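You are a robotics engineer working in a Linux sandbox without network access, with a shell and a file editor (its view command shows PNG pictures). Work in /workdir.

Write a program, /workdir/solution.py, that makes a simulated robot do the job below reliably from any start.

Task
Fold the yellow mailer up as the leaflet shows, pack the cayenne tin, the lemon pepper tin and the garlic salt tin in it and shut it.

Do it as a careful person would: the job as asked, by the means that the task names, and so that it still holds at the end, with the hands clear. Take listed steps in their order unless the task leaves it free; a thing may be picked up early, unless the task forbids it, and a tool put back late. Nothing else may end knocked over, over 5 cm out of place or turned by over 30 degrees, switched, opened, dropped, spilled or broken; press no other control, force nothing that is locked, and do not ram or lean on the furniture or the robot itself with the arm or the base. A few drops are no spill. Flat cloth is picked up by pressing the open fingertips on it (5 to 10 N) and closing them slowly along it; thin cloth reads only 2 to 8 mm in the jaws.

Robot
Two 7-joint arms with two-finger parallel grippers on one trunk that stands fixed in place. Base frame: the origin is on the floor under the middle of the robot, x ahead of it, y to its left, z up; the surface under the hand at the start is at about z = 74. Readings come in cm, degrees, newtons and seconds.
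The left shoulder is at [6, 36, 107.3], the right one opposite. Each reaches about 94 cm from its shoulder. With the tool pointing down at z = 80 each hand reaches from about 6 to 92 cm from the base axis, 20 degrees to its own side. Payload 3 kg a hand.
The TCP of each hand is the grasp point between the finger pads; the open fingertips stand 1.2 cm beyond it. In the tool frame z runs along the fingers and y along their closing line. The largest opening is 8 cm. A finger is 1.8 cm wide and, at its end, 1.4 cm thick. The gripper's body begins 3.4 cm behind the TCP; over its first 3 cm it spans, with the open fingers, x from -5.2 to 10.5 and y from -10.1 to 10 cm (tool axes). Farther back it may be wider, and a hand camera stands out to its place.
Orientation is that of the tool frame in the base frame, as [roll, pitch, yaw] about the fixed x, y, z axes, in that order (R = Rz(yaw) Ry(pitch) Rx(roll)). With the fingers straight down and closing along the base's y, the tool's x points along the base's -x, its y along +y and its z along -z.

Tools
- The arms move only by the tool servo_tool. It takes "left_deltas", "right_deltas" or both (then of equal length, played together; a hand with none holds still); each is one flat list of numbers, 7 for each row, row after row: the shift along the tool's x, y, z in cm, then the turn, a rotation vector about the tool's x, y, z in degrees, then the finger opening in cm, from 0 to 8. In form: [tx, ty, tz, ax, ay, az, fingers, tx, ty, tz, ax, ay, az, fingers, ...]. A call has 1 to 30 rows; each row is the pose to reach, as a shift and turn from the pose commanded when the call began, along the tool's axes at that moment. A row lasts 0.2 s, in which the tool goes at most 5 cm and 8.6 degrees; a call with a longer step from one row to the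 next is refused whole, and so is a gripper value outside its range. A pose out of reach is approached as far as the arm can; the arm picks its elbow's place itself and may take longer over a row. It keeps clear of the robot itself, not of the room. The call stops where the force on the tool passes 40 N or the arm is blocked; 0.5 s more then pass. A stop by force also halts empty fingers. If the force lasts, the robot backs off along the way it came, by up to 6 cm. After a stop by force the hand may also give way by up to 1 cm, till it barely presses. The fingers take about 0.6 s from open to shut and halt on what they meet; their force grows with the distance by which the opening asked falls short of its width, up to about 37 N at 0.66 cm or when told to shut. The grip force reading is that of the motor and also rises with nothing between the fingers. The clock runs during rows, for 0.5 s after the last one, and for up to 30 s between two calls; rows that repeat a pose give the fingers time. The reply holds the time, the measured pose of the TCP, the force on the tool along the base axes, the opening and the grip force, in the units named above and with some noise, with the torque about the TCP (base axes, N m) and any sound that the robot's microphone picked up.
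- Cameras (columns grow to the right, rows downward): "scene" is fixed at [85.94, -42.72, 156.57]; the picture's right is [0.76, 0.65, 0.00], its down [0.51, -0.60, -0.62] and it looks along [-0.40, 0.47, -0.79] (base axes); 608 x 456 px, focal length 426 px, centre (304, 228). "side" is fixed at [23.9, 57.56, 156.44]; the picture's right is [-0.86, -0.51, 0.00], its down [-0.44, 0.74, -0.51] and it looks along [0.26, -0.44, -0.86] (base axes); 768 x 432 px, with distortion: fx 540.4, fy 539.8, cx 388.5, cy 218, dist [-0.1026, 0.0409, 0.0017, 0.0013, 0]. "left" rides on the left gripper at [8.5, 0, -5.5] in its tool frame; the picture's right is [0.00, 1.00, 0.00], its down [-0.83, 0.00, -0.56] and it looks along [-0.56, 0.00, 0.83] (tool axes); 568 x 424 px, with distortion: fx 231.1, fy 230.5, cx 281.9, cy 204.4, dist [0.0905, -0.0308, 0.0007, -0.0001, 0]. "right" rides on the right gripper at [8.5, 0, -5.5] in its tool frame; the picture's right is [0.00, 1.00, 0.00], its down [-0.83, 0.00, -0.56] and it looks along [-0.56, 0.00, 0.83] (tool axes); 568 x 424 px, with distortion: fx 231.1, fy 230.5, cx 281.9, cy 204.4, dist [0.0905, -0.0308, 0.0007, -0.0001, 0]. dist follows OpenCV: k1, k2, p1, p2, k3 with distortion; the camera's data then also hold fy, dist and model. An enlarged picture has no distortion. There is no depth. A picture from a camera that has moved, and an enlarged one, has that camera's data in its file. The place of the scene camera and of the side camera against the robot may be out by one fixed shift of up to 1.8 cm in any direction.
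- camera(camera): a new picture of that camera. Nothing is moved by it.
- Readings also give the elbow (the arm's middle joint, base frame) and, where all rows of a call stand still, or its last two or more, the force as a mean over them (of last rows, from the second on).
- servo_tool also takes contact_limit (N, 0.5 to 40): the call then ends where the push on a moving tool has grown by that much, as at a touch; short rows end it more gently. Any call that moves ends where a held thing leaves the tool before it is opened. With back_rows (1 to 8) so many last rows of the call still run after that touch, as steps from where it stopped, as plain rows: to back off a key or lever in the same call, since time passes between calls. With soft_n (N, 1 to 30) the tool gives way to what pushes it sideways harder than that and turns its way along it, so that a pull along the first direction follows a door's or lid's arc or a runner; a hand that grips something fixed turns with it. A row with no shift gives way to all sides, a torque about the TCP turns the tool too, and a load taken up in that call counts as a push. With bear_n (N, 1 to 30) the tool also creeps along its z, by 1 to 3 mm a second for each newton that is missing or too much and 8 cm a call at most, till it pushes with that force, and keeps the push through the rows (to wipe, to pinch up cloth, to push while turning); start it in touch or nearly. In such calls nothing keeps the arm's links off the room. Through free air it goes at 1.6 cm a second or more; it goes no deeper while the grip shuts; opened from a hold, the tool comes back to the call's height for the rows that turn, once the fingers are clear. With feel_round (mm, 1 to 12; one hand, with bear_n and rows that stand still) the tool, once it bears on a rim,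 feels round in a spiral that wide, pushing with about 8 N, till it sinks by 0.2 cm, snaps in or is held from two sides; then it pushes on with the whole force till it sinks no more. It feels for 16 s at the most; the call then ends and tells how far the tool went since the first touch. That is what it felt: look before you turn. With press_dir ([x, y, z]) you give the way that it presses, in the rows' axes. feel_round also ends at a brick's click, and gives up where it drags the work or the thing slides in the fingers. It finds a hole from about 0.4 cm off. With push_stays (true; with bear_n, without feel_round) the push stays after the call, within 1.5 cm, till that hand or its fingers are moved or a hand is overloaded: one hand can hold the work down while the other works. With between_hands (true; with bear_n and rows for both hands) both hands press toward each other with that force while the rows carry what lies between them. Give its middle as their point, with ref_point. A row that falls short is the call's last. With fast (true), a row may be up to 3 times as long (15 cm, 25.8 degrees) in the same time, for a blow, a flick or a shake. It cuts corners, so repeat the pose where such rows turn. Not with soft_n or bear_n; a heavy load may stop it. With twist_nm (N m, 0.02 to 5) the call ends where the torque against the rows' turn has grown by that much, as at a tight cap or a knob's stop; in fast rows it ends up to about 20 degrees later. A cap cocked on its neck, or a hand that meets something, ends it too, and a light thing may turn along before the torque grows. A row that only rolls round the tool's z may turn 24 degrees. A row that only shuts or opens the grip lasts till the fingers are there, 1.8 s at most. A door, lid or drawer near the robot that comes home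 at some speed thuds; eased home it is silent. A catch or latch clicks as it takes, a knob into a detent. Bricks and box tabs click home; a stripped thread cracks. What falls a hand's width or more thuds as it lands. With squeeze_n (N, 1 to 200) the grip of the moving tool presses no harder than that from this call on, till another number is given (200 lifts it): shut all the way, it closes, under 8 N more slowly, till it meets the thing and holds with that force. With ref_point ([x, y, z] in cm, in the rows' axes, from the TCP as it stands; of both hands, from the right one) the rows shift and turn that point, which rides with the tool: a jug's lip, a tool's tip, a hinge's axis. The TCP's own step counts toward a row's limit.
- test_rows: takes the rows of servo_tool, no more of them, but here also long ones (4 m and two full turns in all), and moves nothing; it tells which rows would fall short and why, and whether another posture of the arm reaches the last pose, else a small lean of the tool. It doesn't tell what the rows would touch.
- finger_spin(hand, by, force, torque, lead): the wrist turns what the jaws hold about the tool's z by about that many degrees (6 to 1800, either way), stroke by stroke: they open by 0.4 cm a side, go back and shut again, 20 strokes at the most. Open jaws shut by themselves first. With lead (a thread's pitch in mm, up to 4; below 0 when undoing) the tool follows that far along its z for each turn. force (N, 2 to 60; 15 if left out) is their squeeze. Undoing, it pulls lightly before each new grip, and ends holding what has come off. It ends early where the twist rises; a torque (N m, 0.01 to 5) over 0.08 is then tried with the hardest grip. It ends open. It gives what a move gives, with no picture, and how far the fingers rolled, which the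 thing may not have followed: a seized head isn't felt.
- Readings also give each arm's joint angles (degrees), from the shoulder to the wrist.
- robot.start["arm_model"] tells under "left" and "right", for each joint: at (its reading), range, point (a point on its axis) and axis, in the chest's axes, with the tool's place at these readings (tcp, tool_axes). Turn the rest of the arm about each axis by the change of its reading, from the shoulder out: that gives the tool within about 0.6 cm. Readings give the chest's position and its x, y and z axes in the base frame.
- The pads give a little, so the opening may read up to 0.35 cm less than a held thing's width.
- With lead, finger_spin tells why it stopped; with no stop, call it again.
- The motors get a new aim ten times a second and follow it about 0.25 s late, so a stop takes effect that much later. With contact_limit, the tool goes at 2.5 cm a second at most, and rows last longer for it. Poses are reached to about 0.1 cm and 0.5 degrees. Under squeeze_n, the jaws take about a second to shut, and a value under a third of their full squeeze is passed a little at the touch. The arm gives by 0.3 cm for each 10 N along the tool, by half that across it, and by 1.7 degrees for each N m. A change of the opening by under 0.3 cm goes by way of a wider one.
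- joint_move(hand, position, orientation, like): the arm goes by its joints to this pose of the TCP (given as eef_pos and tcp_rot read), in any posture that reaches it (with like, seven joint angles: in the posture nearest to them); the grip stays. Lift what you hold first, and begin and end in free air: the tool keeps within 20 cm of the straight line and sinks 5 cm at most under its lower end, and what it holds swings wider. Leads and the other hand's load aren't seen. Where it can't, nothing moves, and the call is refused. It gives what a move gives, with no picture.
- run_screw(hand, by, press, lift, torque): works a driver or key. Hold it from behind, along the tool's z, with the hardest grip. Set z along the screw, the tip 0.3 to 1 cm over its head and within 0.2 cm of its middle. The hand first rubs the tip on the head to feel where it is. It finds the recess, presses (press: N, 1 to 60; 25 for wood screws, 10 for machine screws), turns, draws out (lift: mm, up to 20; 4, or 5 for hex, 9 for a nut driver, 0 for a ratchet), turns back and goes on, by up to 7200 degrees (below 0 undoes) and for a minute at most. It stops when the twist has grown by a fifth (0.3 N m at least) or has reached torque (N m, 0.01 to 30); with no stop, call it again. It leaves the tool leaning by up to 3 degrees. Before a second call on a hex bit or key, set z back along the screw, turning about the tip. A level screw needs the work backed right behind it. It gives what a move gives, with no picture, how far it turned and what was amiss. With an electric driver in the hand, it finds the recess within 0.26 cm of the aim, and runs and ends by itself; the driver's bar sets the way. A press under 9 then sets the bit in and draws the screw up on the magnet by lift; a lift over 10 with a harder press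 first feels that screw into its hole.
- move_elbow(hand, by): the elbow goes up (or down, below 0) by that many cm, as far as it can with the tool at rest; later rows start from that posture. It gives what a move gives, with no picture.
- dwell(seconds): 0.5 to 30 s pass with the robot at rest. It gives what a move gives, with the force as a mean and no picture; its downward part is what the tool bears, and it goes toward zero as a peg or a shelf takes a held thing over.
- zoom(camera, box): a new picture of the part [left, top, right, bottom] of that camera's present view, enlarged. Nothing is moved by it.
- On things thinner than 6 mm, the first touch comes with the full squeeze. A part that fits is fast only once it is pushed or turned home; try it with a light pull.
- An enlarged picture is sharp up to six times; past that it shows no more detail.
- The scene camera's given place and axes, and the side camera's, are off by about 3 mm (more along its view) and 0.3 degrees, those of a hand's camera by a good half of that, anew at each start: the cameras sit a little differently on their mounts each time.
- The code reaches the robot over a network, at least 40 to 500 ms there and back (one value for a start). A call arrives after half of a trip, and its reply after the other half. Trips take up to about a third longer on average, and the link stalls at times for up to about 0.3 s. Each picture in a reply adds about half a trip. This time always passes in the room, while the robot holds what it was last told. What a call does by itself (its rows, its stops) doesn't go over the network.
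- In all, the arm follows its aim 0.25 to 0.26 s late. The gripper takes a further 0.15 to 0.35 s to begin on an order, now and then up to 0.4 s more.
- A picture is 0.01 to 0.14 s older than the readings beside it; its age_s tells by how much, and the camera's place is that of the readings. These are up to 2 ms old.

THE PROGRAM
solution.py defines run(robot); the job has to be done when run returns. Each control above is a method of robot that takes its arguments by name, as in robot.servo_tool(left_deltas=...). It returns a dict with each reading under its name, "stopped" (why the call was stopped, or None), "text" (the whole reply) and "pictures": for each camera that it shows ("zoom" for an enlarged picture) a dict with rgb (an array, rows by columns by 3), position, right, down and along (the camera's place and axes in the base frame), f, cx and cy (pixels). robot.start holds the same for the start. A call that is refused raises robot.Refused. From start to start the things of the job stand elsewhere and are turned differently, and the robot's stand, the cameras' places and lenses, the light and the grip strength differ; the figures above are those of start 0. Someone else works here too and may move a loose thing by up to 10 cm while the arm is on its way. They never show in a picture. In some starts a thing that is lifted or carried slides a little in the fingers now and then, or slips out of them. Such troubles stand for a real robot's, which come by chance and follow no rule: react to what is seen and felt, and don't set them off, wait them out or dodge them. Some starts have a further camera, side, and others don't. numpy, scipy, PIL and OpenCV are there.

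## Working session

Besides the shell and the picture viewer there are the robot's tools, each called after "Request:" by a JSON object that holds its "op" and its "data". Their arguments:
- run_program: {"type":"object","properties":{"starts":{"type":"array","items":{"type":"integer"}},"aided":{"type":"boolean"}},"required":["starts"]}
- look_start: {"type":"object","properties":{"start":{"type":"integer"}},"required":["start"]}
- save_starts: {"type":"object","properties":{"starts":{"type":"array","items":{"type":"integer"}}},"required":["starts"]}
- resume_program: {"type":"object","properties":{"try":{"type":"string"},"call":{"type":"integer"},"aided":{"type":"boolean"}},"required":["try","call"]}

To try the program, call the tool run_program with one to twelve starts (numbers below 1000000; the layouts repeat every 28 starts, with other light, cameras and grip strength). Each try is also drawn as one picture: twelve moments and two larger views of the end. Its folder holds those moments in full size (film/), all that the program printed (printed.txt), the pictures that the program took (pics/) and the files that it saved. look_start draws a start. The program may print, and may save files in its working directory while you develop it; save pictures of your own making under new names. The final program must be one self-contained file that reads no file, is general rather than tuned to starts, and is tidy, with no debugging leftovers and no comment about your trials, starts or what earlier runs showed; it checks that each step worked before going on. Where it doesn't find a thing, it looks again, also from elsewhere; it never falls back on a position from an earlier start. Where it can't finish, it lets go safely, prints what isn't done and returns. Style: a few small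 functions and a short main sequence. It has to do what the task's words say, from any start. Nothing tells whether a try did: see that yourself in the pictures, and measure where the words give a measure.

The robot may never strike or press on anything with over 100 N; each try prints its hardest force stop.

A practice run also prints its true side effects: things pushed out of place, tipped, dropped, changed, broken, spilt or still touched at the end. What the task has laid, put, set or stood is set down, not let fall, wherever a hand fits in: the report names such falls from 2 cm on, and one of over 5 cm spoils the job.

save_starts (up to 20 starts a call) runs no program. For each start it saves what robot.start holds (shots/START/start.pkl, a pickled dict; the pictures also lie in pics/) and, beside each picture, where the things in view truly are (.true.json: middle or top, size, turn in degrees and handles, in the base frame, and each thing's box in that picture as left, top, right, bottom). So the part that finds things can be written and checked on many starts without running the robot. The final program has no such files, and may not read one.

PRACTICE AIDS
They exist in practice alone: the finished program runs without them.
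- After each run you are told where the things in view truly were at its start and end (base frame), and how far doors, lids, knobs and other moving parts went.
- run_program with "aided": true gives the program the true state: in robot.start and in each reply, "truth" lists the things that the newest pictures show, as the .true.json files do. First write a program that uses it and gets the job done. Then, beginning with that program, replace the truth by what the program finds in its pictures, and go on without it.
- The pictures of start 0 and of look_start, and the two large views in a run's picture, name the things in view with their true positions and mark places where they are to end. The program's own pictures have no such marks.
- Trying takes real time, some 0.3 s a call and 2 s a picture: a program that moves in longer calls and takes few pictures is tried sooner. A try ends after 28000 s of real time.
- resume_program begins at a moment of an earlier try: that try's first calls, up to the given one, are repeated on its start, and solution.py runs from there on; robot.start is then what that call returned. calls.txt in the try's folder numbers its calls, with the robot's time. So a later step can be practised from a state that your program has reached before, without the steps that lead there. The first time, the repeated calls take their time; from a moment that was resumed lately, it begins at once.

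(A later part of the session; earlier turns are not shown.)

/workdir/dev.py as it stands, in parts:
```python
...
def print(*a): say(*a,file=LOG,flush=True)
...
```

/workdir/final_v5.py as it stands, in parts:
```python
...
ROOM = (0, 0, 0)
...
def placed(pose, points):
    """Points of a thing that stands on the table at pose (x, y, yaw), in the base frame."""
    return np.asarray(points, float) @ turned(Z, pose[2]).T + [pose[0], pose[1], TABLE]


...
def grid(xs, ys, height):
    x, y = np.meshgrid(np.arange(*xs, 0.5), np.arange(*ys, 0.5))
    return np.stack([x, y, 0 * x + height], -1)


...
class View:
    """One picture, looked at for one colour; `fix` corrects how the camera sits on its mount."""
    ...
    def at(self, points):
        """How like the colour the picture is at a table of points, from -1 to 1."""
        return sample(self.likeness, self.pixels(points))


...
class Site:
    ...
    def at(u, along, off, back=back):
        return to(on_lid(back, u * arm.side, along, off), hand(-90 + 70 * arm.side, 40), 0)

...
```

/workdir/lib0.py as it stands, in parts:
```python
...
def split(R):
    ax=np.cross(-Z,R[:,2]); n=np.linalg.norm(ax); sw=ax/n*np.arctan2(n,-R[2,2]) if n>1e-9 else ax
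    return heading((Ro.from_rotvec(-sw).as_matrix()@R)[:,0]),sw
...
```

```bash
cd /workdir && cat src/6_pack.py && cat src/7_main.py
```

```text
# ---------------------------------------------------------------- packing

CARRY = 4.3


def tin_edges(height):
    return flat_edges((3.9, 2.45), (-3.9, 2.45), (-3.9, -2.45), (3.9, -2.45), (3.9, 2.45), height=height)


def spot_tin(rig, site, colour):
    """The rough pose of the tin of this colour, seen from high up; None if it is not seen."""
    points = grid((site.edge + 1, 96), (-50, site.side + 20), 2)
    rig.right.go(to((*rig.right.tip[:2], max(rig.right.tip[2], 18))))
    for place in ((44, -20, 28), (42, 2, 30), (58, -20, 28), (68, -18, 28), (66, -28, 28)):
        rig.right.stand_square(place)
        view = rig.right.view(colour)
        share = cv2.blur(np.maximum(view.at(placed(ROOM, points)), 0), (13, 13))
        if share.max() > 0.2:
            x, y, _ = points.reshape(-1, 3)[share.argmax()]
            return search(view, tin_edges(2), vec(x, y, 0), 2.5, 90, 0.5)
    return None


def facing_robot(tin):
    """The same tin pose, with its x axis pointing where the right hand's camera has room."""
    return vec(*tin[:2], wrap(2 * (tin[2] + 150)) / 2 - 150)


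def reaching(tin):
    """Tool axes over the tin, and by how much they must lean to the shoulder for the arm to reach it."""
    shoulder = seen_from(tin, SHOULDER[RIGHT])
    for lean in range(0, 31, 3):
        axes = tilted(hand(180 * (lean > 12 and shoulder[0] > 0)), heading(shoulder * [1, 0.15, 0]), lean)
        if np.linalg.norm(Z - 22 * axes[:, 2] - shoulder) < 78.5:
            break
    return axes, lean


def sight_tin(arm, tin, colour):
    """The tin's pose from close above, and the height of what it lies on; None if it is not there."""
    for _ in range(3):
        tin = facing_robot(tin)
        axes, _ = reaching(tin)
        arm.go(to(-12 * axes[:, 2], axes, 7), frame=tin)
        view = arm.view(colour)
        floor = 0.8 * (view.for_colour('teal').at(placed(tin, grid((-5, 5.1), (-4, 4.1), 0.8))).max(0).mean() > 0.3)
        before, tin = tin, locate(view, tin_edges(floor + 1.6), tin, reach=8, turn=90, least=4)
        if tin is None:
            return None
        if np.hypot(*(tin - before)[:2]) < 1.5:
            break
    return facing_robot(tin), floor


def seat_of(arm, colour):
    """How the held tin sits in the fingers: a map of its lid's colour in the tool's frame."""
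    tip, axes = arm.measured()
    return arm.view(colour).at(tip + grid((-5, 5.1), (-3, 3.1), -1.3) @ axes.T)


def pick_tin(arm, tin, colour):
    """Take the tin by its long sides and lift it a little. Returns its seat, or None if it is not held."""
    sighting = sight_tin(arm, tin, colour)
    if sighting is None:
        return None
    tin, floor = sighting
    axes, lean = reaching(tin)
    arm.go(to((0, 0, 5), axes), frame=tin)
    if not arm.go(to((0, 0, floor + 0.35 + lean / 70)), frame=tin, step=0.5, contact_limit=5):
        arm.shift(0.3 * Z)
    if not 4.4 < arm.grip(0) < 5.3:
        return None
    seat = seat_of(arm, colour)
    return seat if arm.go(to((0, 0, CARRY)), frame=tin, carrying=True) and arm.width > 4.4 else None


def set_aside(arm, site):
    """Set the held tin down where the upright hand can take it, clear of the box."""
    spot = site.spare_spot()
    if arm.go(to(spot + CARRY * Z), to(spot + 2.8 * Z), frame=ROOM, carrying=True):
        arm.shift(-2.3 * Z, step=0.3, contact_limit=5)


def watch_box(rig):
    """Look at the open box from its left, out of the right hand's way."""
    rig.left.go(to((-24, -7, 19), hand(-150, 10), 8))
    return look(rig.left, BOX)


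def keep_box_at(rig, goal):
    watch_box(rig)
    if apart(rig.pose, goal) > 3.5:
        fetch_box(rig, goal)
        let_go(rig.right)
        watch_box(rig)


def lower_tin(arm, tip, slot):
    """Lower the held tin, shifting it a little where it catches; tell whether it may be let go."""
    for nudge in (0, 0.3, -0.3, 0):
        arm.go(to(tip + [nudge - 0.3 * slot, 0, 2]), to(tip + nudge * X), step=0.5, contact_limit=6)
        if arm.tip[2] < tip[2] + 0.25:
            break
    return arm.tip[2] < tip[2] + 1.2 or arm.width < 4.4


def stow_tin(rig, site, slot, colour, seat):
    """Carry the held tin in, clear of the lid's wing, and set it in its slot; or aside, if it slides or catches."""
    arm = rig.right
    if not arm.go(to((22, -1.4, CARRY), hand(-90)), carrying=True):
        return False
    watch_box(rig)
    if np.abs(seat_of(arm, colour) - seat).mean() < 0.3:
        axes, tip = tilted(hand(-90), 90 + 90 * slot, 19 * abs(slot)), vec(5.2 * slot, 0.4, 1.95 if slot else 2.15)
        way = [to((20, -1.4, CARRY)), to((17, -1.4, 9.5), hand(-90)),
               to((3.8 * slot, -1.4, 9.5), axes), to((3.8 * slot, 0.4, 9.5))]
        if not arm.go(*way, to(tip + [-0.3 * slot, 0, 4]), step=3.5, carrying=True):
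            return False
        if lower_tin(arm, tip, slot):
            arm.grip(5.4)
            arm.go(to(arm.aimed[0] + [-0.6 * slot, 0, 1.5]), way[-1], step=1.5)
            return True
        if not arm.go(*way[::-1], step=3.5, carrying=True):
            return False
    set_aside(arm, site)
    return False


def in_box(rig, colour, count):
    """Look down into the box: does it show this tin's colour, or else `count` tins, whichever way up?"""
    rig.right.go(to((2, 1, 14), hand(-90, -8), 7))
    view, floor = rig.right.view(), placed(rig.pose, grid((-8.5, 8.6), (-4.5, 4.6), 1.9))
    coloured, covered = (view.for_colour(colour).at(floor) > 0.3).sum() / 4, (view.at(floor) < -0.3).sum() / 4
    return coloured > 3 or covered > 38 * (count - 0.6)


def make_room(rig):
    """Open the fingers between the two packed tins: room for the third, yet short of where the wings go."""
    arm = rig.right
    watch_box(rig)
    arm.go(to((0, 0.4, 9), hand(-90), 0), hold=2)
    if watch_box(rig) < 1:
        arm.go(to((0, 0.4, 1.55)), step=0.4, contact_limit=6)
        arm.go(*[to(opening=opening) for opening in np.linspace(0.9, 2.7, 5)], hold=3)
    arm.go(to((*arm.aimed[0][:2], 14)))


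def pack_tin(rig, site, count, name, colour, slot):
    arm = rig.right
    if not slot:
        make_room(rig)
    for _ in range(14):
        keep_box_at(rig, site.lid_away(0))
        tin = spot_tin(rig, site, colour)
        if tin is None:
            if in_box(rig, colour, count):
                return
            raise Failed(f'the {name} tin is not to be seen')
        u, v, _ = np.abs(seen_from(rig.pose, placed(tin, (0, 0, 0))))
        inside = u < 9 and v < 5
        too_close = u < 20.5 and v < 15 and not inside
        if too_close:
            keep_box_at(rig, site.lid_away(10))
        seat = None if inside else pick_tin(arm, tin, colour)
        if seat is not None:
            if too_close or arm.aim[1][2, 2] > -cos(2):
                set_aside(arm, site)
            else:
                inside = stow_tin(rig, site, slot, colour, seat)
        if inside and in_box(rig, colour, count):
            return
        arm.grip(7)
        arm.go(to((*arm.tip[:2], max(arm.tip[2], 14))))
    raise Failed(f'the {name} tin could not be packed')


# ---------------------------------------------------------------- shutting

def lid_point(angle, along):
    """A point on the lid's outside, with the lid `angle` up from shut."""
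    return BACK_CREASE + 5.91 * ray(Y, 89) + along * ray(-Y, angle) + 0.14 * ray(-Y, angle + 90)


def hold_down(rig):
    """Lay both fingertips, nearly level, on the right wall's rim, out of the lid's way, and press."""
    arm, axes = rig.right, hand(180, -82)
    rim = vec(9.5, -0.3, 6.2) + 0.9 * axes[:, 0]
    arm.go(to((18, -0.3, 18), hand(-90), 6.5), to((17, -0.3, 15), tilted(hand(-135), 0, 41)))
    for _ in range(4):
        arm.go(to(rim + [5, 0, 4], axes))
        watch_box(rig)
        arm.go(to(rim + 2 * Z))
        if watch_box(rig) < 0.6:
            arm.go(to(rim + 0.4 * Z))
            arm.press(22)
            if watch_box(rig) < 0.8:
                return
    raise Failed('the box could not be held down')


def swing_lid(arm):
    """Push the lid forward from behind, then turn the hand so that it can open along the lid."""
    def behind(angle, axes, along, u=-3, gap=0):
        normal = ray(-Y, angle + 90)
        return to(lid_point(angle, along) + gap * normal + corner(axes, normal) + u * X, axes, 0)

    axes = hand(-90, -14)
    start = behind(128, axes, 9.6, gap=1.5)[0] + Y
    arm.go(to((-20, 0, 27)), to((-8, 8, 27), axes, 0), to(start + 10 * Z), to(start))
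    arm.go(*[behind(angle, axes, 9) for angle in (120, 105, 90, 70, 55, 42)], step=0.8)
    arm.go(*[behind(42, tilted(hand(camera), 90, lean), along, u) for camera, lean, along, u in (
        (-90, 30, 8.2, -3), (-90, 42, 7.4, -3), (-135, 42, 7, -1.5), (-180, 42, 7, 1))], step=0.8, turn=7)


def tuck_in(arm):
    """With one finger on the lid, bend the tuck flap under with the other and press the lid home."""
    def on_top(angle, along, lean, opening):
        across = ray(Y, lean)
        back = opening / 2 + 0.7 - 0.7 * np.clip((angle + lean) / 10, -1, 1)
        return to(lid_point(angle, along) - back * across + X, tilted(hand(180), -90, lean), opening)

    def astride(angle, bend, down, along):
        flap = (lid_point(angle, 9.96) - 0.14 * ray(-Y, angle + 90) + down * ray(-Y, angle - bend)
                + 0.14 * ray(-Y, angle - bend + 90))
        span = lid_point(angle, along) - flap
        return on_top(angle, along, heading(span[1:]), np.linalg.norm(span))

    arm.go(*[on_top(42, 6.5, -44, opening) for opening in (1.5, 3, 4.5, 6, 6.6)], step=0.5)
    for place in ((42, 45, 3.8, 6.5), (42, 60, 3.7, 6.4), (42, 75, 3.6, 6.2), (41, 90, 3.4, 5.9),
                  (40, 102, 3.3, 5.6), (37, 110, 3.2, 5.2), (31, 110, 3.1, 4.6), (26, 108, 2.7, 4.5),
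                  (21, 104, 2.1, 4.5), (16, 99, 1.6, 4.5)):
        arm.go(astride(*place), step=0.3, turn=4)
    for angle, along in ((14, 4.7), (6, 5), (0, 5), (-4, 5)):
        arm.go(on_top(angle, along, 0, 6.9), step=0.3)
    arm.shift(4 * Z, step=0.5)


def is_shut(rig):
    rig.left.go(to((-12, 0, 20)))
    rig.right.shift(vec(3, 0, 5), step=1)
    rig.right.go(to((18, -2, 16), tilted(hand(-135), 0, 41)), to((24, -4, 20), hand(-90)))
    rig.dwell(3)
    watch_box(rig)
    far_corner = [[lid_point(angle, along) + u * X for along in (8.5, 9, 9.5) for u in (7.8, 8.3)]
                  for angle in range(9, 130, 4)]
    return rig.left.view().at(placed(rig.pose, far_corner)).mean(1).max() < 0.3


def shut_lid(rig, site):
    keep_box_at(rig, site.lid_away(0))
    for _ in range(4):
        hold_down(rig)
        try:
            swing_lid(rig.left)
            tuck_in(rig.left)
        except Failed:
            rig.left.back_out(6)
        if is_shut(rig):
            return
    raise Failed('the lid would not stay shut')


# ---------------------------------------------------------------- the job

TINS = (('cayenne', 'red', RIGHT), ('lemon pepper', 'green', LEFT), ('garlic salt', 'blue', 0))


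def stand_clear(rig):
    """Set down a tin that is still held, open both hands and lift them straight up."""
    for arm in rig.arms.values():
        try:
            if arm.width > arm.aim[2] + 4:
                arm.go(to((*arm.tip[:2], 0.8)), step=0.5, contact_limit=5)
            arm.grip(min(arm.width + 2.5, 8), squeeze_n=200)
            arm.go(to((*arm.tip[:2], max(arm.tip[2], 25))), step=2)
        except (Failed, rig.robot.Refused) as error:
            print(f'The {arm.name} hand could not be drawn back: {error}.')


def run(robot):
    rig = Rig(robot)
    undone = ['fold the mailer'] + [f'pack the {name} tin' for name, _, _ in TINS] + ['shut the lid']
    try:
        site = Site(rig)
        fold_mailer(rig, site)
        undone.pop(0)
        for count, tin in enumerate(TINS, 1):
            pack_tin(rig, site, count, *tin)
            undone.pop(0)
        shut_lid(rig, site)
        print('The mailer is folded, packed and shut.')
    except (Failed, robot.Refused) as error:
        print(f'Stopped: {error}. Not done: {", ".join(undone)}.')
        stand_clear(rig)
```

```bash
cd /workdir && cat src/1_base.py && cat src/3_see.py
```

```text
"""Fold the yellow mailer, pack the three tins in it and shut it.

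Lengths are in cm and angles in degrees. Most places are given in the mailer's own frame: the
origin is on the table under the middle of its floor, u runs to its right, v towards its lid.
"""
import re
from contextlib import suppress

import cv2
import numpy as np
from scipy.optimize import least_squares
from scipy.spatial.transform import Rotation

X, Y, Z = np.eye(3)
LEFT, RIGHT = -1, 1
NAME = {LEFT: 'left', RIGHT: 'right'}
SHOULDER = {LEFT: np.array([6, 36, 107.3]), RIGHT: np.array([6, -36, 107.3])}
TABLE = 74.0
TIP = 1.2
ROOM = (0, 0, 0)
DOWN = np.diag([1.0, -1.0, -1.0])
BACK_CREASE = np.array([0, 5.15, 0.14])


class Failed(Exception):
    """A step did not work."""


# ---------------------------------------------------------------- geometry

def vec(*parts):
    return np.array(parts, float)


def cos(angle):
    return np.cos(np.radians(angle))


def sin(angle):
    return np.sin(np.radians(angle))


def wrap(angle):
    return (angle + 180) % 360 - 180


def heading(direction):
    return np.degrees(np.arctan2(direction[1], direction[0]))


def ray(outward, elevation):
    """The level direction `outward`, raised by `elevation`."""
    return cos(elevation) * outward + sin(elevation) * Z


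def turned(axis, angle):
    return Rotation.from_rotvec(np.radians(angle) * axis).as_matrix()


def tilted(axes, toward, angle):
    return turned(vec(-sin(toward), cos(toward), 0), angle) @ axes


def hand(camera, lean=0):
    """Tool axes with the fingers down and the camera at that heading, leaning to the camera."""
    return tilted(turned(Z, camera) @ DOWN, camera, lean)


def twist_and_swing(axes):
    """Split tool axes into the camera's heading and the lean as a rotation vector."""
    axis = np.cross(-Z, axes[:, 2])
    size = np.linalg.norm(axis)
    swing = axis * np.arctan2(size, -axes[2, 2]) / max(size, 1e-9)
    return heading(Rotation.from_rotvec(-swing).apply(axes[:, 0])), swing


def placed(pose, points):
    """Points of a thing that stands on the table at pose (x, y, yaw), in the base frame."""
    return np.asarray(points, float) @ turned(Z, pose[2]).T + [pose[0], pose[1], TABLE]


def seen_from(pose, points):
    return (np.asarray(points, float) - [pose[0], pose[1], TABLE]) @ turned(Z, pose[2])


def grid(xs, ys, height):
    x, y = np.meshgrid(np.arange(*xs, 0.5), np.arange(*ys, 0.5))
    return np.stack([x, y, 0 * x + height], -1)


def apart(pose, other):
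    """About how far the mailer's walls move from one pose to the other."""
    return np.hypot(*(pose - other)[:2]) + abs(wrap(pose[2] - other[2])) / 5


def corner(axes, normal):
    """From the shut fingertips' corner that meets a face with this normal to their middle."""
    return sum(np.clip(4 * axes[:, i] @ normal, -1, 1) * half * axes[:, i]
               for i, half in ((0, 0.9), (1, 1.4)))


# ---------------------------------------------------------------- pictures

COLOURS = {
    'yellow': lambda r, g, b: 0.53 * np.minimum(g, r) - b,
    'red': lambda r, g, b: 0.6 * r - np.maximum(g, b),
    'green': lambda r, g, b: 0.84 * g - np.maximum(r, b),
    'blue': lambda r, g, b: 0.8 * b - np.maximum(r, g),
    'teal': lambda r, g, b: 0.8 * np.minimum(g, b) - r,
    'pale': lambda r, g, b: b - 0.8 * np.maximum(r, g),
    'wood': lambda r, g, b: np.minimum(0.88 * g - b, g - 0.68 * r) - 3,
}


class View:
    """One picture, looked at for one colour; `fix` corrects how the camera sits on its mount."""

    def __init__(self, picture, fix, colour, hidden=()):
        self.picture, self.fix, self.hidden = picture, fix, hidden
        channels = cv2.split(cv2.GaussianBlur(picture['rgb'].astype(np.float32), (0, 0), 0.8) + 4)
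        self.contrast = COLOURS[colour](*channels)
        self.likeness = np.clip(10 * self.contrast / np.max(channels, 0), -1, 1)
        for corners in hidden:
            cv2.fillConvexPoly(self.likeness, cv2.convexHull(self.pixels(corners).astype(np.int32)), 0)

    def for_colour(self, colour):
        return View(self.picture, self.fix, colour, self.hidden)

    def camera(self):
        axes = np.array([self.picture[name] for name in ('right', 'down', 'along')]).T
        return (self.picture['position'] + axes @ self.fix[:3],
                axes @ Rotation.from_rotvec(self.fix[3:], degrees=True).as_matrix())

    def pixels(self, points):
        place, axes = self.camera()
        x, y, depth = np.moveaxis((points - place) @ axes, -1, 0)
        x, y = (np.clip(c / np.maximum(depth, 0.1), -2, 2) for c in (x, y))
        k1, k2, p1, p2, k3 = self.picture.get('dist', np.zeros(5))
        r2 = x * x + y * y
        gain = 1 + np.polyval([k3, k2, k1, 0], np.minimum(r2, 2.5))
        x, y = (x * gain + 2 * p1 * x * y + p2 * (r2 + 2 * x * x),
                y * gain + 2 * p2 * x * y + p1 * (r2 + 2 * y * y))
        c = self.picture
        return np.stack([c['cx'] + c['f'] * x, c['cy'] + c.get('fy', c['f']) * y], -1) - 0.5

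    def at(self, points):
        """How like the colour the picture is at a table of points, from -1 to 1."""
        return sample(self.likeness, self.pixels(points))


def sample(image, pixels):
    """The image's values at a table of pixel places; zero outside it."""
    return cv2.remap(image, pixels.astype(np.float32), None, cv2.INTER_LINEAR)


def edges(*lines):
    """Samples (point, direction, way inward) along lines given as (from, to, way inward)."""
    rows = []
    for start, end, inward in lines:
        start, end, inward = vec(*start), vec(*end), vec(*inward)
        length = np.linalg.norm(end - start)
        count = int(length / 0.5)
        rows += [(start + (end - start) * (i + 0.5) / count, (end - start) / length,
                  inward / np.linalg.norm(inward)) for i in range(count)]
    return np.array(rows)


def flat_edges(*corners, height=0.14):
    """Level edges through corners that are given anticlockwise."""
    return edges(*[((*a, height), (*b, height), (a[1] - b[1], b[0] - a[0], 0))
                   for a, b in zip(corners, corners[1:])])


def on_side(side, samples):
    return samples * [side, 1, 1]


def both_sides(*samples):
    return np.concatenate([on_side(side, s) for side in NAME for s in samples])


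def search(view, model, guess, reach, turn, spacing):
    """The pose on a grid round `guess` at which the model's edges best frame the colour."""
    points, _, inward = np.moveaxis(model[::max(1, len(model) // 120)], 1, 0)
    steps = np.arange(-reach, reach + 0.01, spacing)
    shifts = np.stack(np.meshgrid(steps, steps, [0]), -1).reshape(-1, 1, 3)
    best = (-np.inf, guess)
    for yaw in guess[2] + np.arange(-turn, turn + 0.01, 4 * spacing):
        inner, outer = (view.at(placed((*guess[:2], yaw), points + way * inward) + shifts)
                        for way in (spacing + 0.2, -spacing - 0.2))
        score = (inner - outer).mean(1)
        k = score.argmax()
        if score[k] > best[0]:
            best = (score[k], vec(*guess[:2] + shifts[k, 0, :2], yaw))
    return best[1]


def match(view, model, pose, reach):
    """Find the colour's rim near each model sample: (points, pixels, pixel normals per cm)."""
    points, along, inward = np.moveaxis(model, 1, 0)
    at, ahead, inner = (view.pixels(placed(pose, points + 0.1 * way)) for way in (0, along, inward))
    normal = (ahead - at) @ [[0, 1], [-1, 0]]
    normal /= np.linalg.norm(normal, axis=1, keepdims=True) + 1e-9
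    normal *= np.sign(((at - inner) * normal).sum(1, keepdims=True))
    scale = view.picture['f'] / np.linalg.norm(placed(pose, points) - view.camera()[0], axis=1)
    steps = np.arange(-24, 24.01, 0.25)
    lines = at[:, None] + steps[:, None] * normal[:, None]
    likeness, contrast = sample(view.likeness, lines), sample(view.contrast, lines)
    fall = np.roll(contrast, 4, 1) - np.roll(contrast, -4, 1)
    rim = (np.roll(likeness, 12, 1) > 0.3) & (np.roll(likeness, -12, 1) < -0.3)
    fall *= rim & (np.abs(steps) < np.minimum(reach * scale + 1, 20)[:, None])
    found = fall.max(1) > 4
    pixels = at + steps[fall.argmax(1), None] * normal
    return points[found], pixels[found], (normal / scale[:, None])[found]


def misses(view, pose, points, pixels, normals):
    return ((view.pixels(placed(pose, points)) - pixels) * normals).sum(1)


def refine(view, model, pose):
    """The best pose near this one, and how many samples hold it in its weakest direction."""
    for reach in (0.8, 0.5, 0.3):
        matches = match(view, model, pose, reach)
        if len(matches[0]) < 12:
            return pose, 0
        fit = least_squares(lambda p: misses(view, p, *matches), pose, loss='cauchy', f_scale=reach / 4)
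        pose = fit.x
    good = [part[np.abs(fit.fun) < 0.15] for part in matches]
    radius = min(np.hypot(*model[:, 0, :2].T).mean(), 10)
    slopes = np.array([misses(view, pose + nudge, *good) - misses(view, pose, *good)
                       for nudge in np.diag([0.1, 0.1, 6 / radius])]) * 10
    return pose, np.linalg.eigvalsh(slopes @ slopes.T)[0]


def locate(view, model, guess, reach=12, turn=32, least=6):
    """The model's pose in this view, or None if it is not seen well enough."""
    pose, firmness = refine(view, model, guess)
    if firmness < 3 * least:
        rough = search(view, model, guess, reach, turn, 1 if reach < 15 else 2)
        other = refine(view, model, search(view, model, rough, 2, 6, 0.5))
        pose, firmness = max((pose, firmness), other, key=lambda fit: fit[1])
    return vec(*pose[:2], wrap(pose[2])) if firmness >= least else None


SIDE_WALL = np.concatenate([flat_edges((14.5, -5.25), (15.7, -5.25)), flat_edges((15.7, 5.25), (14.5, 5.25)),
                            flat_edges((16.5, -4.85), (22.15, -4.6), (22.15, -1.1)),
                            flat_edges((22.15, 1.1), (22.15, 4.6), (16.5, 4.85))])
FRONT_WALL = np.concatenate([flat_edges((1.3, -11.05), (9.5, -11.05)),
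                             flat_edges((9.6, -10.8), (11.8, -10.7), (14.25, -9.25), (14.25, -5.6))])
LID = np.concatenate([flat_edges((14.25, 5.6), (14.25, 9.25), (11.8, 10.7)),
                      flat_edges((10.5, 12), (12.3, 13.5), (13.7, 15.3), (13.7, 18.6), (8.72, 20.4)),
                      flat_edges((8.3, 21.1), (8.3, 24.3)), flat_edges((6.3, 26.3), (0, 26.3))])
BLANK = both_sides(SIDE_WALL, FRONT_WALL, LID)
FRONT_FOOT = edges(((0, -5.27, 0.05), (9.5, -5.27, 0.05), (0, 1, 1)))
HEM = edges(((9.94, -5.2, 0.05), (9.94, 5.2, 0.05), (-1, 0, 1)), ((9.85, -5.2, 6.02), (9.85, 5.2, 6.02), (-1, 0, -1)),
            ((9.96, -5.25, 0.3), (9.96, -5.25, 6), (-1, 1, 0)), ((9.96, 5.25, 0.3), (9.96, 5.25, 6), (-1, -1, 0)))
BACK_UP = both_sides(SIDE_WALL, FRONT_WALL)
BOTH_UP = both_sides(SIDE_WALL, FRONT_FOOT)
ONE_HEM = np.concatenate([both_sides(FRONT_FOOT), on_side(LEFT, HEM), on_side(RIGHT, SIDE_WALL)])
BOX = both_sides(FRONT_FOOT, HEM)
LEAFLET = flat_edges((0, 20.5), (0, -20.5))
FRONT_NOTCH = np.array([(14.25, -5.2), (1, 0), (0, -1)])
BACK_NOTCHES = np.array([[(14.25, 5.2), (1, 0), (0, 1)], [(8.3, 20.55), (1, 0), (0.34, 0.94)]])
NOTCH_PAIRS = [(FRONT_NOTCH * [side, 1], notch * [-side, 1])[::order]
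               for notch in BACK_NOTCHES for side in NAME for order in (1, -1)]
```

```bash
cd /workdir && cat src/2_arm.py && cat src/4_flat.py && cat /tmp/fit.py | head -60; cat mont.py; ls runs/118_start215/pics | grep -v json | head -130 | tr '\n' ' '
```

```text
# ---------------------------------------------------------------- arms

def to(tip=None, axes=None, opening=None):
    """A waypoint for the middle of the fingertips; what is left out stays as it is."""
    return tip, axes, opening


class Arm:
    """One arm. `aim` is its commanded (fingertips, tool axes, opening) in the base frame."""

    def __init__(self, rig, side):
        self.rig, self.side, self.name = rig, side, NAME[side]
        self.fix = np.zeros(6)
        self.push = None
        self.aim = (*self.measured(), float(np.clip(self.width, 0, 8)))
        self.doubt = 0.2

    def read(self, what):
        return np.array(self.rig.reply[f'{self.name}_{what}'], float)

    def measured(self):
        axes = Rotation.from_euler('xyz', self.read('tcp_rot'), degrees=True).as_matrix()
        return self.read('eef_pos') + TIP * axes[:, 2], axes

    @property
    def width(self):
        return float(self.read('grip_width'))

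    @property
    def tip(self):
        return seen_from(self.rig.pose, self.measured()[0])

    @property
    def force(self):
        return self.read('force') @ turned(Z, self.rig.pose[2])

    @property
    def aimed(self):
        """The commanded fingertips and axes in the mailer's frame."""
        return seen_from(self.rig.pose, self.aim[0]), turned(Z, -self.rig.pose[2]) @ self.aim[1]

    def resync(self, doubt, loaded=False):
        """Take the aim from the readings; under a load the arm has given way from it."""
        tip, axes = self.measured()
        give = axes @ (self.read('force') @ axes * [0.015, 0.015, 0.03])
        self.aim, self.doubt = (tip - loaded * give, axes, self.aim[2]), doubt

    def settle(self, scatter):
        """In free air, blend the readings into the aim, as far as their scatter and its doubt allow."""
        tip, axes = self.measured()
        if np.linalg.norm(self.read('force')) < 1.5 and tip[2] > TABLE + 0.8:
            share = self.doubt / (self.doubt + scatter)
            self.doubt *= 1 - share
            error = Rotation.from_matrix(axes @ self.aim[1].T).as_rotvec()
            self.aim = (self.aim[0] + share * (tip - self.aim[0]),
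                        Rotation.from_rotvec(share * error).as_matrix() @ self.aim[1], self.aim[2])

    def in_room(self, path, frame):
        goals = [self.aim]
        for tip, axes, opening in path:
            goals.append((goals[-1][0] if tip is None else placed(frame, tip),
                          goals[-1][1] if axes is None else turned(Z, frame[2]) @ axes,
                          goals[-1][2] if opening is None else opening))
        return goals[1:]

    def twist_by(self, start, end, tip):
        """The turn from one camera heading to another that keeps the wrist off its stops."""
        change = wrap(end - start)
        if abs(change) < 50:
            return change
        now, axes = self.measured()
        ahead = (wrap(start - twist_and_swing(axes)[0])
                 - heading(tip - SHOULDER[self.side]) + heading(now - SHOULDER[self.side]))
        wrist = self.read('joint angles')[6]
        return min((change, change - 360, change + 360),
                   key=lambda turn: abs(wrist - self.side * (ahead + turn) + 45))

    def leg(self, start, goal, step, turn):
        """How many rows it takes from `start` to `goal`, and the aim at each share of the way."""
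        (twist, swing), (end_twist, end_swing) = twist_and_swing(start[1]), twist_and_swing(goal[1])
        shift, change, lean = goal[0] - start[0], self.twist_by(twist, end_twist, goal[0]), end_swing - swing
        rows = max(np.linalg.norm(shift) / step, (np.degrees(np.linalg.norm(lean)) + abs(change)) / turn)
        return rows, lambda share: (
            start[0] + share * shift,
            Rotation.from_rotvec(swing + share * lean).as_matrix() @ hand(twist + share * change), goal[2])

    def deltas(self, rows):
        tip, axes, _ = self.aim
        return [float(number) for row_tip, row_axes, opening in rows for number in (
            *(row_tip - TIP * row_axes[:, 2] - tip + TIP * axes[:, 2]) @ axes,
            *Rotation.from_matrix(axes.T @ row_axes).as_rotvec(degrees=True), opening)]

    def go(self, *path, **options):
        return self.rig.move({self: path}, **options)

    def shift(self, by, **options):
        return self.go(to(self.aimed[0] + by), **options)

    def back_out(self, distance, **options):
        self.shift(-distance * self.aimed[1][:, 2], step=2, **options)

    def grip(self, opening, **options):
        self.go(to(opening=opening), hold=4, **options)
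        return self.width

    def press(self, newtons):
        """Press straight down, and keep on pressing while the other hand works."""
        for _ in range(4):
            if self.go(to(), hold=7, bear_n=newtons, push_stays=True, press_dir=(-self.aim[1][2]).tolist()):
                self.push = newtons
                return
        raise Failed(f'the {self.name} hand could not hold the mailer down')

    def mind_elbow(self):
        """Draw the elbow up and in if it has swung out to the side, where a wall may be."""
        tip, axes = self.measured()
        wrist, elbow = tip - 22 * axes[:, 2] - SHOULDER[self.side], self.read('elbow') - SHOULDER[self.side]
        outward = self.side * sin(heading(wrist) - heading(elbow)) * np.hypot(*elbow[:2])
        if outward > 4 and self.side * elbow[1] < 10:
            self.rig.reply = self.rig.robot.move_elbow(hand=self.name, by=15)

    def stand_square(self, tip):
        """Go by the joints to this place over the table, fingers down, with the arm untwisted."""
        place = placed(ROOM, tip) + TIP * Z
        toward = float(heading(place - SHOULDER[self.side]))
        for _ in range(2):
            try:
                self.rig.reply = self.rig.robot.joint_move(
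                    hand=self.name, position=place.tolist(), orientation=[180, 0, 180],
                    like=[toward, -15, 0, 145, 0, 55, toward])
                return self.resync(2)
            except self.rig.robot.Refused:
                self.go(to(tip, hand(180)), frame=ROOM)
                self.rig.reply = self.rig.robot.move_elbow(hand=self.name, by=15)

    def view(self, colour='yellow'):
        """A new picture from this hand, with its own fingers blanked out."""
        tip, axes = self.measured()
        finger = np.array([(x, self.width / 2 + y, z) for x in (-1.2, 1.1)
                           for y, z in ((-0.1, 0.1), (1.6, 0.1), (0, -5.5), (3.5, -5.5))])
        picture = self.rig.robot.camera(camera=self.name)['pictures'][self.name]
        return View(picture, self.fix, colour, [tip + finger * [1, side, 1] @ axes.T for side in NAME])


class Rig:
    """Both arms, the last readings, and the mailer's pose (x, y, yaw) as last seen."""

    def __init__(self, robot):
        self.robot, self.reply, self.pose = robot, robot.start, vec(*ROOM)
        self.clicks = 0
        self.arms = {side: Arm(self, side) for side in NAME}
        self.left, self.right = self.arms.values()

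    def dwell(self, seconds):
        self.reply = self.robot.dwell(seconds=seconds)

    def move(self, paths, step=4.0, turn=8.0, hold=0, frame=None, carrying=False, **options):
        """Play the arms' paths together, at most `step` cm and `turn` degrees to a row.

        Returns False if a touch or jolt ended a move by feel, or if a carried thing was lost.
        A slow move that snags on the card is tried once more.
        """
        frame = self.pose if frame is None else frame
        goals = {arm: arm.in_room(list(path) + [to()] * hold, frame) for arm, path in paths.items()}
        for arm in paths:
            arm.push = None
        for tries in range(5):
            rows = rows_through(goals, step, turn)
            stop, played = self.play(rows, step, options)
            if not stop:
                return True
            lost, overloaded = 'held thing left' in stop, 'passed its limit' in stop
            holders = [arm for arm in self.arms.values() if arm.push and overloaded]
            jolted = any(f'({arm.name} hand)' in self.reply['text'] for arm in holders)
            for arm in holders:
                arm.press(arm.push)
            feeling = 'bear_n' in options or 'contact_limit' in options
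            if 'as much as was asked' in stop or lost and carrying or feeling and (lost or overloaded):
                return False
            snagged = overloaded and step <= 1.5 and not tries
            if not (lost or jolted or snagged):
                break
            goals = {arm: rows[arm][played:] for arm in rows}
        raise Failed(f'a move was stopped: {stop}')

    def play(self, rows, step, options):
        """Send the rows; the right arm's long ones go a few at a time, with an eye on its elbow.

        Returns why they were stopped, if they were, and how many were played.
        """
        wary = self.right in rows and step >= 4 and 'bear_n' not in options
        count, size = len(next(iter(rows.values()))), 6 if wary else 30
        for first in range(0, count, size):
            if wary:
                self.right.mind_elbow()
            batch = {arm: rows[arm][first:first + size] for arm in rows}
            self.reply = self.robot.servo_tool(
                **{f'{arm.name}_deltas': arm.deltas(batch[arm]) for arm in batch}, **options)
            text = self.reply['text']
            self.clicks += 'click' in text
            for arm in batch:
                arm.aim = batch[arm][-1]
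            short = max(map(float, re.findall(r'short by ([\d.]+) cm', text)), default=0)
            if self.reply['stopped'] or short > 0.8:
                for arm in self.arms.values():
                    arm.resync(0.5)
                row = re.search(r'stopped in row (\d+)', text)
                return self.reply['stopped'] or 'out of reach', first + max(int(row[1]) - 2 if row else 0, 0)
            for arm in batch:
                if 'bear_n' in options or 'short by' in text:
                    arm.resync(5, loaded='push_stays' not in options)
                else:
                    arm.settle(1 + step)
        return None, count


def rows_through(goals, step, turn):
    """Rows for each arm that lead through its goals, with the arms in step."""
    rows = {arm: [arm.aim] for arm in goals}
    for together in zip(*goals.values()):
        legs = {arm: arm.leg(rows[arm][-1], goal, step, turn) for arm, goal in zip(goals, together)}
        count = max(1, *(int(np.ceil(needed - 1e-6)) for needed, _ in legs.values()))
        for arm, (_, aim_at) in legs.items():
            rows[arm] += [aim_at((i + 1) / count) for i in range(count)]
    return {arm: rows[arm][1:] for arm in rows}


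# ---------------------------------------------------------------- the flat blank

def look(arm, model):
    """Find the mailer with this hand's camera, from higher up if need be."""
    rig = arm.rig
    for rise in (0, 6, 8):
        if rise:
            arm.shift(rise * Z)
        pose = locate(arm.view(), model, rig.pose)
        if pose is not None:
            moved, rig.pose = apart(pose, rig.pose), pose
            return moved
    raise Failed('the mailer is not to be seen')


def overlook(rig):
    """Hold both hands high, and find the flat blank anywhere in front of them."""
    for x, y in ((42, 22), (40, 10), (48, 32)):
        rig.move({rig.left: [to((x, y, 37), hand(180), 8)], rig.right: [to((44, -24, 30), hand(180), 8)]},
                 frame=ROOM)
        view = rig.left.view()
        pose = locate(view, BLANK, vec(52, 18, 0), reach=24, turn=180, least=15)
        if pose is not None:
            rig.pose = pose
            return view
    raise Failed('the flat mailer is not to be seen')


class Site:
    """What is round the mailer, and from that the places to work at."""

    def __init__(self, rig):
        view = overlook(rig)
        x, y = np.meshgrid(np.arange(15.0, 95), np.arange(-45.0, 60))
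        table = placed(ROOM, np.stack([x, y, 0 * x], -1))
        off_table = view.for_colour('wood').at(table)[y[:, 0] > 0].mean(0) < -0.3
        self.edge = x[0][off_table & (x[0] < rig.pose[0] - 5)].max(initial=25)
        foot = search(view.for_colour('pale'), LEAFLET, vec(rig.pose[0] + 24, 22, 0), 18, 24, 1)
        leaflet = placed(foot, LEAFLET[:, 0])
        teal = np.max([v.at(table + 0.8 * Z) for v in (view.for_colour('teal'), rig.right.view('teal'))], 0)
        board = table[(cv2.blur(teal, (2, 2)) > 0.7) & (x > self.edge) & (y < rig.pose[1])]
        self.things = np.concatenate([leaflet, board])
        self.far = leaflet[(leaflet[:, 1] > 8) & (leaflet[:, 1] < 40), 0].min(initial=foot[0])
        self.side = max(22, board[:, 1].max(initial=-9) + 23)
        ahead = min(max(self.edge + 12, 50), self.far - 26)
        self.lid_left = vec(ahead, self.side - max(ahead - 42, 0) / 4, -18)

    def lid_away(self, y):
        return vec(max(min(50, self.far - 19), self.edge + 9), self.side + y, -90)

    def spare_spot(self):
        """A place on the bare table, to the right of the box, that has room for a tin."""
        spots = placed(self.lid_away(0), grid((24, 34), (-3, 16), 0).reshape(-1, 3))
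        room = np.linalg.norm(spots[:, None] - self.things, axis=2).min(1)
        return spots[np.argmax(np.minimum(room, 7) - np.linalg.norm(spots - spots[0], axis=1) / 20)] - TABLE * Z


def notch_tip(pose, notch, play):
    """Where the shut fingertips sit in a notch of the blank's outline, `play` off its two edges."""
    point, normals = notch[0], notch[1:]
    axes = turned(Z, -pose[2]) @ hand(180)
    offsets = [np.abs(normal @ axes[:2, :2]) @ [0.9, 1.4] + play for normal in normals]
    return placed(pose, (*point + np.linalg.solve(normals, offsets), 0)) - TABLE * Z


def notches_free(site, pose, notches):
    tips = {side: notch_tip(pose, notch, 0.5) for side, notch in zip(NAME, notches)}
    return tips[LEFT][1] > tips[RIGHT][1] + 16 and all(
        31 < np.hypot(*(tip - SHOULDER[side])[:2]) < 78.5 and tip[0] > site.edge - 5
        and np.hypot(*(site.things - tip).T[:2]).min() > 3.5 for side, tip in tips.items())


def way_to(pose, goal):
    """Poses that first slide the blank to where it can turn freely, then turn it there."""
    pivot = 4 * Y
    start, end = placed(pose, pivot), placed(goal, pivot)
    change = wrap(goal[2] - pose[2])
    slide = [(place, pose[2]) for place in np.linspace(start, end, 2 + int(np.linalg.norm(end - start) / 2))]
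    spin = [(end, pose[2] + part) for part in np.linspace(0, change, 2 + int(abs(change) / 6))[1:]]
    return [vec(*(place - turned(Z, yaw) @ pivot)[:2], yaw) for place, yaw in slide + spin]


def slide_blank(rig, site):
    """Set a fingertip of each hand in opposite notches, and lead the blank as far as they can."""
    way = way_to(rig.pose, site.lid_left)
    free = lambda pair: next((i for i, p in enumerate(way) if not notches_free(site, p, pair)), len(way))
    pair = max(NOTCH_PAIRS, key=free)
    way = way[:free(pair)]
    if len(way) < 2:
        raise Failed('there is no room to take hold of the flat mailer')

    def go(stations, **options):
        return rig.move({arm: [to(notch_tip(pose, notch, play) + height * Z, hand(180), 0)
                               for pose, play, height in stations]
                         for arm, notch in zip(rig.arms.values(), pair)}, frame=ROOM, **options)

    go([(way[0], 0.9, 16), (way[0], 0.9, 1.5)])
    if go([(way[0], 0.9, 0.17)], step=0.2, hold=1, contact_limit=6):
        go([(pose, 0.25, 0.17) for pose in way] + [(way[-1], 0.5, 0.17)], step=0.6, contact_limit=12)
    rig.move({arm: [to(arm.tip + 10 * Z)] for arm in rig.arms.values()})


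def bring_lid_left(rig, site):
    for slides in range(14):
        off, slack = rig.pose - site.lid_left, max(slides / 3, 1)
        if np.hypot(*off[:2]) < 1.8 * min(slack, 2) and abs(off[2]) < 7 * min(slack, 2):
            return
        slide_blank(rig, site)
        overlook(rig)
    raise Failed('the flat mailer would not go to its place')


def calibrate(rig):
    """Look at the flat blank from three sides with both hands, and work out how the cameras sit."""
    sightings = []
    for left, right in ((to((-6, 14, 22), hand(190)), to((-4, -13, 19), hand(190))),
                        (to((2, 17, 19), hand(30)), to((2, -12, 22), hand(-10))),
                        (to((0, 24, 17), hand(90)), to((-1, -7, 15), hand(-93, 10)))):
        rig.move({rig.left: [left], rig.right: [right]})
        for k, arm in enumerate(rig.arms.values()):
            view = arm.view()
            pose = locate(view, BLANK, rig.pose)
            if pose is None or apart(pose, rig.pose) > 1.5:
                return False
            sightings.append((k, view, match(view, BLANK, pose, 0.4)))

    def errors(unknowns):
        for k, view, _ in sightings:
            view.fix = unknowns[3:].reshape(2, 6)[k]
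        return np.concatenate([misses(view, unknowns[:3], *matches) for _, view, matches in sightings]
                              + [0.5 * unknowns[3:]])

    best = least_squares(errors, np.r_[rig.pose, np.zeros(12)], loss='soft_l1', f_scale=0.1).x
    rig.pose, rig.left.fix, rig.right.fix = np.split(best, [3, 9])
    return True


import json,sys,numpy as np
from PIL import Image
sys.path.insert(0,'/workdir')
from final_v4 import *
def load(f):
    p=json.load(open(f+'.json')); p={k:(np.array(v) if isinstance(v,list) else v) for k,v in p.items()}; p['rgb']=np.array(Image.open(f+'.png').convert('RGB'))
    return View(p,np.zeros(6),'yellow')
d='runs/110_start164/pics/'; out=[]
for n in '238_left 252_left 266_left 334_left 348_left 361_left 241_right 269_right'.split():
    v=load(d+n); p=locate(v,BOX,vec(50,22,-90)); print(n,p,None if p is None else refine(v,BOX,p)[1])
    if n=='252_left': P=p
for n,box in(('252_left',(170,180,380,400)),('241_right',(400,80,568,256)),('204_right',(290,100,500,320))):
    v=load(d+n); k=840/(box[2]-box[0]); im=cv2.resize(v.picture['rgb'][box[1]:box[3],box[0]:box[2]],(840,880),interpolation=cv2.INTER_CUBIC)
    im=np.clip(im*1.6,0,255).astype(np.uint8)
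    if n!='204_right':
      for q in v.pixels(placed(P,BOX[:,0])): cv2.circle(im,tuple(((q+0.5-box[:2])*k).astype(int).tolist()),1,(0,0,255),-1)
    out.append(im)
Image.fromarray(np.hstack(out)).resize((1890,660)).save('/tmp/m.png')
import sys
from PIL import Image, ImageDraw
out=sys.argv[1]; cols=int(sys.argv[2]); sc=float(sys.argv[3]); fs=sys.argv[4:]
ims=[Image.open(f).convert('RGB') for f in fs]
w=int(max(i.size[0] for i in ims)*sc); h=int(max(i.size[1] for i in ims)*sc)
rows=(len(ims)+cols-1)//cols
im=Image.new('RGB',(w*cols,h*rows))
for j,i in enumerate(ims):
    i=i.resize((int(i.size[0]*sc),int(i.size[1]*sc)),Image.LANCZOS)
    ImageDraw.Draw(i).text((3,3),fs[j].split('/')[-1],fill=(255,0,255))
    im.paste(i,((j%cols)*w,(j//cols)*h))
im.save(out,quality=90)
000_left.png 000_right.png 000_scene.png 000_side.png 002_left.png 003_right.png 019_left.png 023_left.png 024_right.png 031_left.png 032_right.png 036_left.png 037_right.png 039_left.png 043_left.png 060_left.png 074_right.png 076_right.png 097_left.png 118_left.png 157_right.png 176_right.png 203_right.png 217_left.png 224_left.png 237_left.png 240_right.png 242_left.png 252_left.png 256_left.png 258_right.png 262_left.png 271_left.png 275_left.png 278_right.png 280_left.png 290_left.png 294_left.png 296_right.png 300_left.png 309_left.png 313_left.png 316_right.png 318_left.png 327_left.png 332_left.png 334_right.png 338_left.png 346_left.png 350_left.png 353_right.png 355_left.png 365_left.png 369_left.png 371_right.png 375_left.png 384_left.png 388_left.png 391_right.png 393_left.png 402_left.png 407_left.png 409_right.png 413_left.png 421_left.png 425_left.png 428_right.png 430_left.png 440_left.png 444_left.png 446_right.png 450_left.png 458_left.png 463_left.png 466_right.png 468_left.png 477_left.png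 481_left.png 483_right.png 487_left.png 496_left.png 500_left.png 503_right.png 505_left.png 514_left.png 518_left.png 520_right.png 524_left.png 533_left.png 537_left.png 540_right.png 542_left.png 551_left.png 555_left.png 557_right.png 562_left.png 570_left.png 574_left.png 577_right.png 579_left.png 588_left.png 592_left.png 595_right.png 599_left.png 607_left.png 611_left.png 614_right.png 616_left.png 625_left.png 629_left.png 632_right.png 636_left.png 644_left.png 648_left.png 651_right.png 653_left.png 662_left.png 666_left.png 668_right.png 673_left.png 681_left.png 685_left.png 688_right.png 690_left.png 699_left.png 703_left.png 705_right.png 709_left.png 718_left.png 722_left.png 
```

```bash
cd /workdir && P=runs/118_start215/pics && python3 mont.py /tmp/m.png 2 1 $P/391_right.png $P/409_right.png $P/428_right.png $P/446_right.png
```

```text
(no output)
```

View /tmp/m.png

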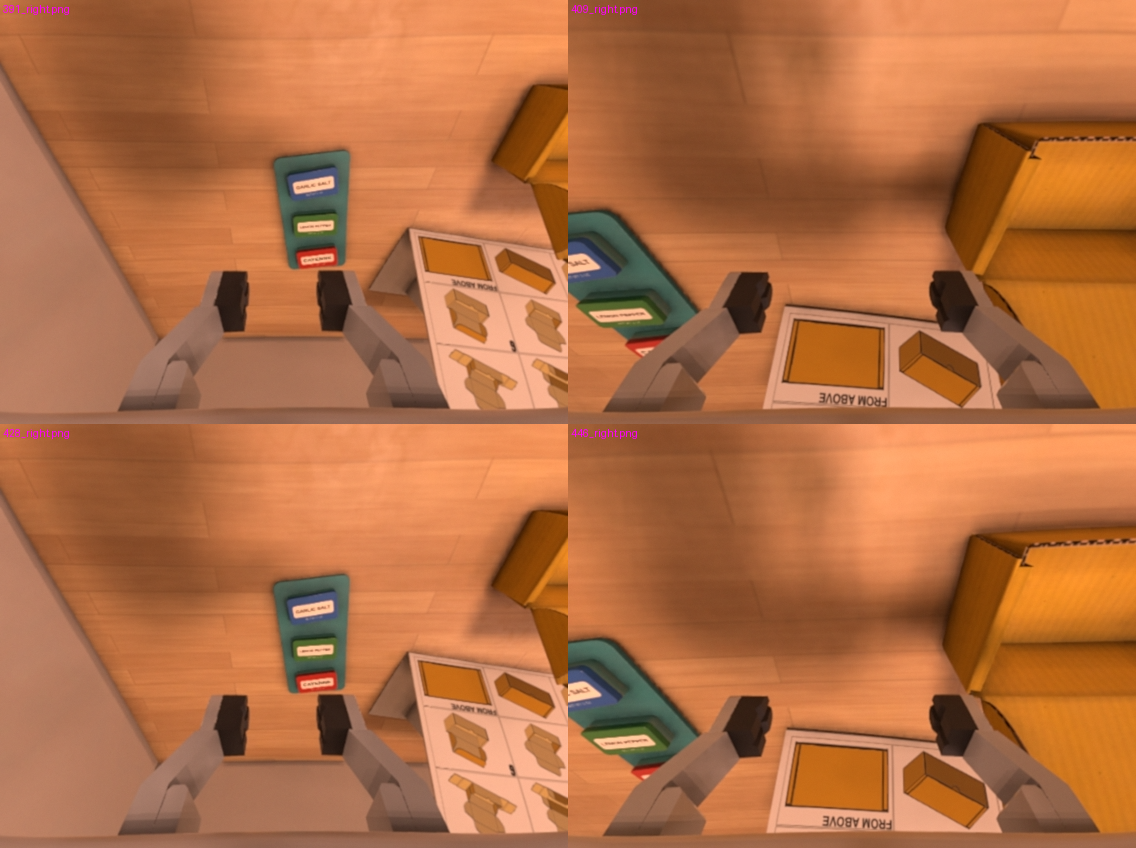

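```bash
cd /workdir && ls shots | wc -l && ls shots | tr '\n' ' ' && ls runs | awk -F_ '$1>=106' | wc -l && ls runs/118_start215 && cat runs/118_start215/pics/391_right.json && cat > /tmp/c1.py <<'E'
import json,sys,numpy as np
from PIL import Image
sys.path.insert(0,'/workdir')
from final_v5 import *
def load(f,c):
    p=json.load(open(f+'.json')); p={k:(np.array(v) if isinstance(v,list) else v) for k,v in p.items()}; p['rgb']=np.array(Image.open(f+'.png').convert('RGB'))
    return View(p,np.zeros(6),c)
for n in ('240_right','278_right','391_right'):
  v=load('runs/118_start215/pics/'+n,'red')
  pts=grid((26,96),(-50,42),2)
  share=cv2.blur(np.maximum(v.at(placed(ROOM,pts)),0),(13,13))
  print(n,share.max(),pts.reshape(-1,3)[share.argmax()], 'tin', share[(np.abs(pts[...,0]-70.5)<3)&(np.abs(pts[...,1]+13)<3)].max())
im=v.picture['rgb']
for name,(x,y) in dict(wall=(520,135),wall2=(510,160),wood=(100,200),red=(298,260),red2=(336,257),lid=(555,215),label=(320,262),finger=(170,370),leaf=(480,300)).items(): print(name,im[y-1:y+2,x-1:x+2].mean((0,1)))
E
python3 /tmp/c1.py
```

```text
28
0 1 10 11 12 13 14 15 16 17 18 19 2 20 21 22 23 24 25 26 27 3 4 5 6 7 8 9 77
calls.txt
film
film.png
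pics
printed.txt
solution.py
{"position": [35.56, -19.97, 108.68], "right": [-0.0022, 1.0, -0.0015], "down": [0.8284, 0.0027, 0.5602], "along": [0.5602, 0.0, -0.8284], "f": 231.1, "cx": 281.9, "cy": 204.4, "fy": 230.5, "dist": [0.0905, -0.0308, 0.0007, -0.0001, 0], "model": "radial", "age_s": 0.045}240_right 0.8459119 [46.5 13.5  2. ] tin 0.56177825
278_right 0.8746564 [46.  13.5  2. ] tin 0.5738995
391_right 0.8595717 [46.  13.5  2. ] tin 0.5688192
wall [123.77777778  60.77777778   4.77777778]
wall2 [122.          60.33333333   5.33333333]
wood [186.         109.33333333  62.11111111]
red [155.11111111  50.22222222  36.        ]
red2 [159.66666667  63.          47.88888889]
lid [140.11111111  71.44444444   6.44444444]
label [232.22222222 129.33333333  98.22222222]
finger [161.77777778 118.88888889 100.44444444]
leaf [231.88888889 164.55555556 129.22222222]
```

```bash
cd /workdir && cat > /tmp/endm.py <<'E'
import sys,glob
from PIL import Image,ImageDraw
ds=sorted(glob.glob(f'runs/{sys.argv[1]}_start*'))
W,H=250,215
im=Image.new('RGB',(W*6,H*((len(ds)+2)//3)))
for i,d in enumerate(ds):
    r=sorted(glob.glob(d+'/pics/*_right.png'))[-1]; l=sorted(glob.glob(d+'/pics/*_left.png'))[-1]
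    a=Image.open(r).convert('RGB').crop((130,90,440,357)).resize((W,H)); b=Image.open(l).convert('RGB').crop((150,160,400,375))
    ImageDraw.Draw(a).text((3,3),d.split('/')[-1],fill=(255,255,255))
    im.paste(a,((i%3)*2*W,(i//3)*H)); im.paste(b,((i%3)*2*W+W,(i//3)*H))
im.save('/tmp/e.png')
E
python3 /tmp/endm.py 118
```

```text
(no output)
```

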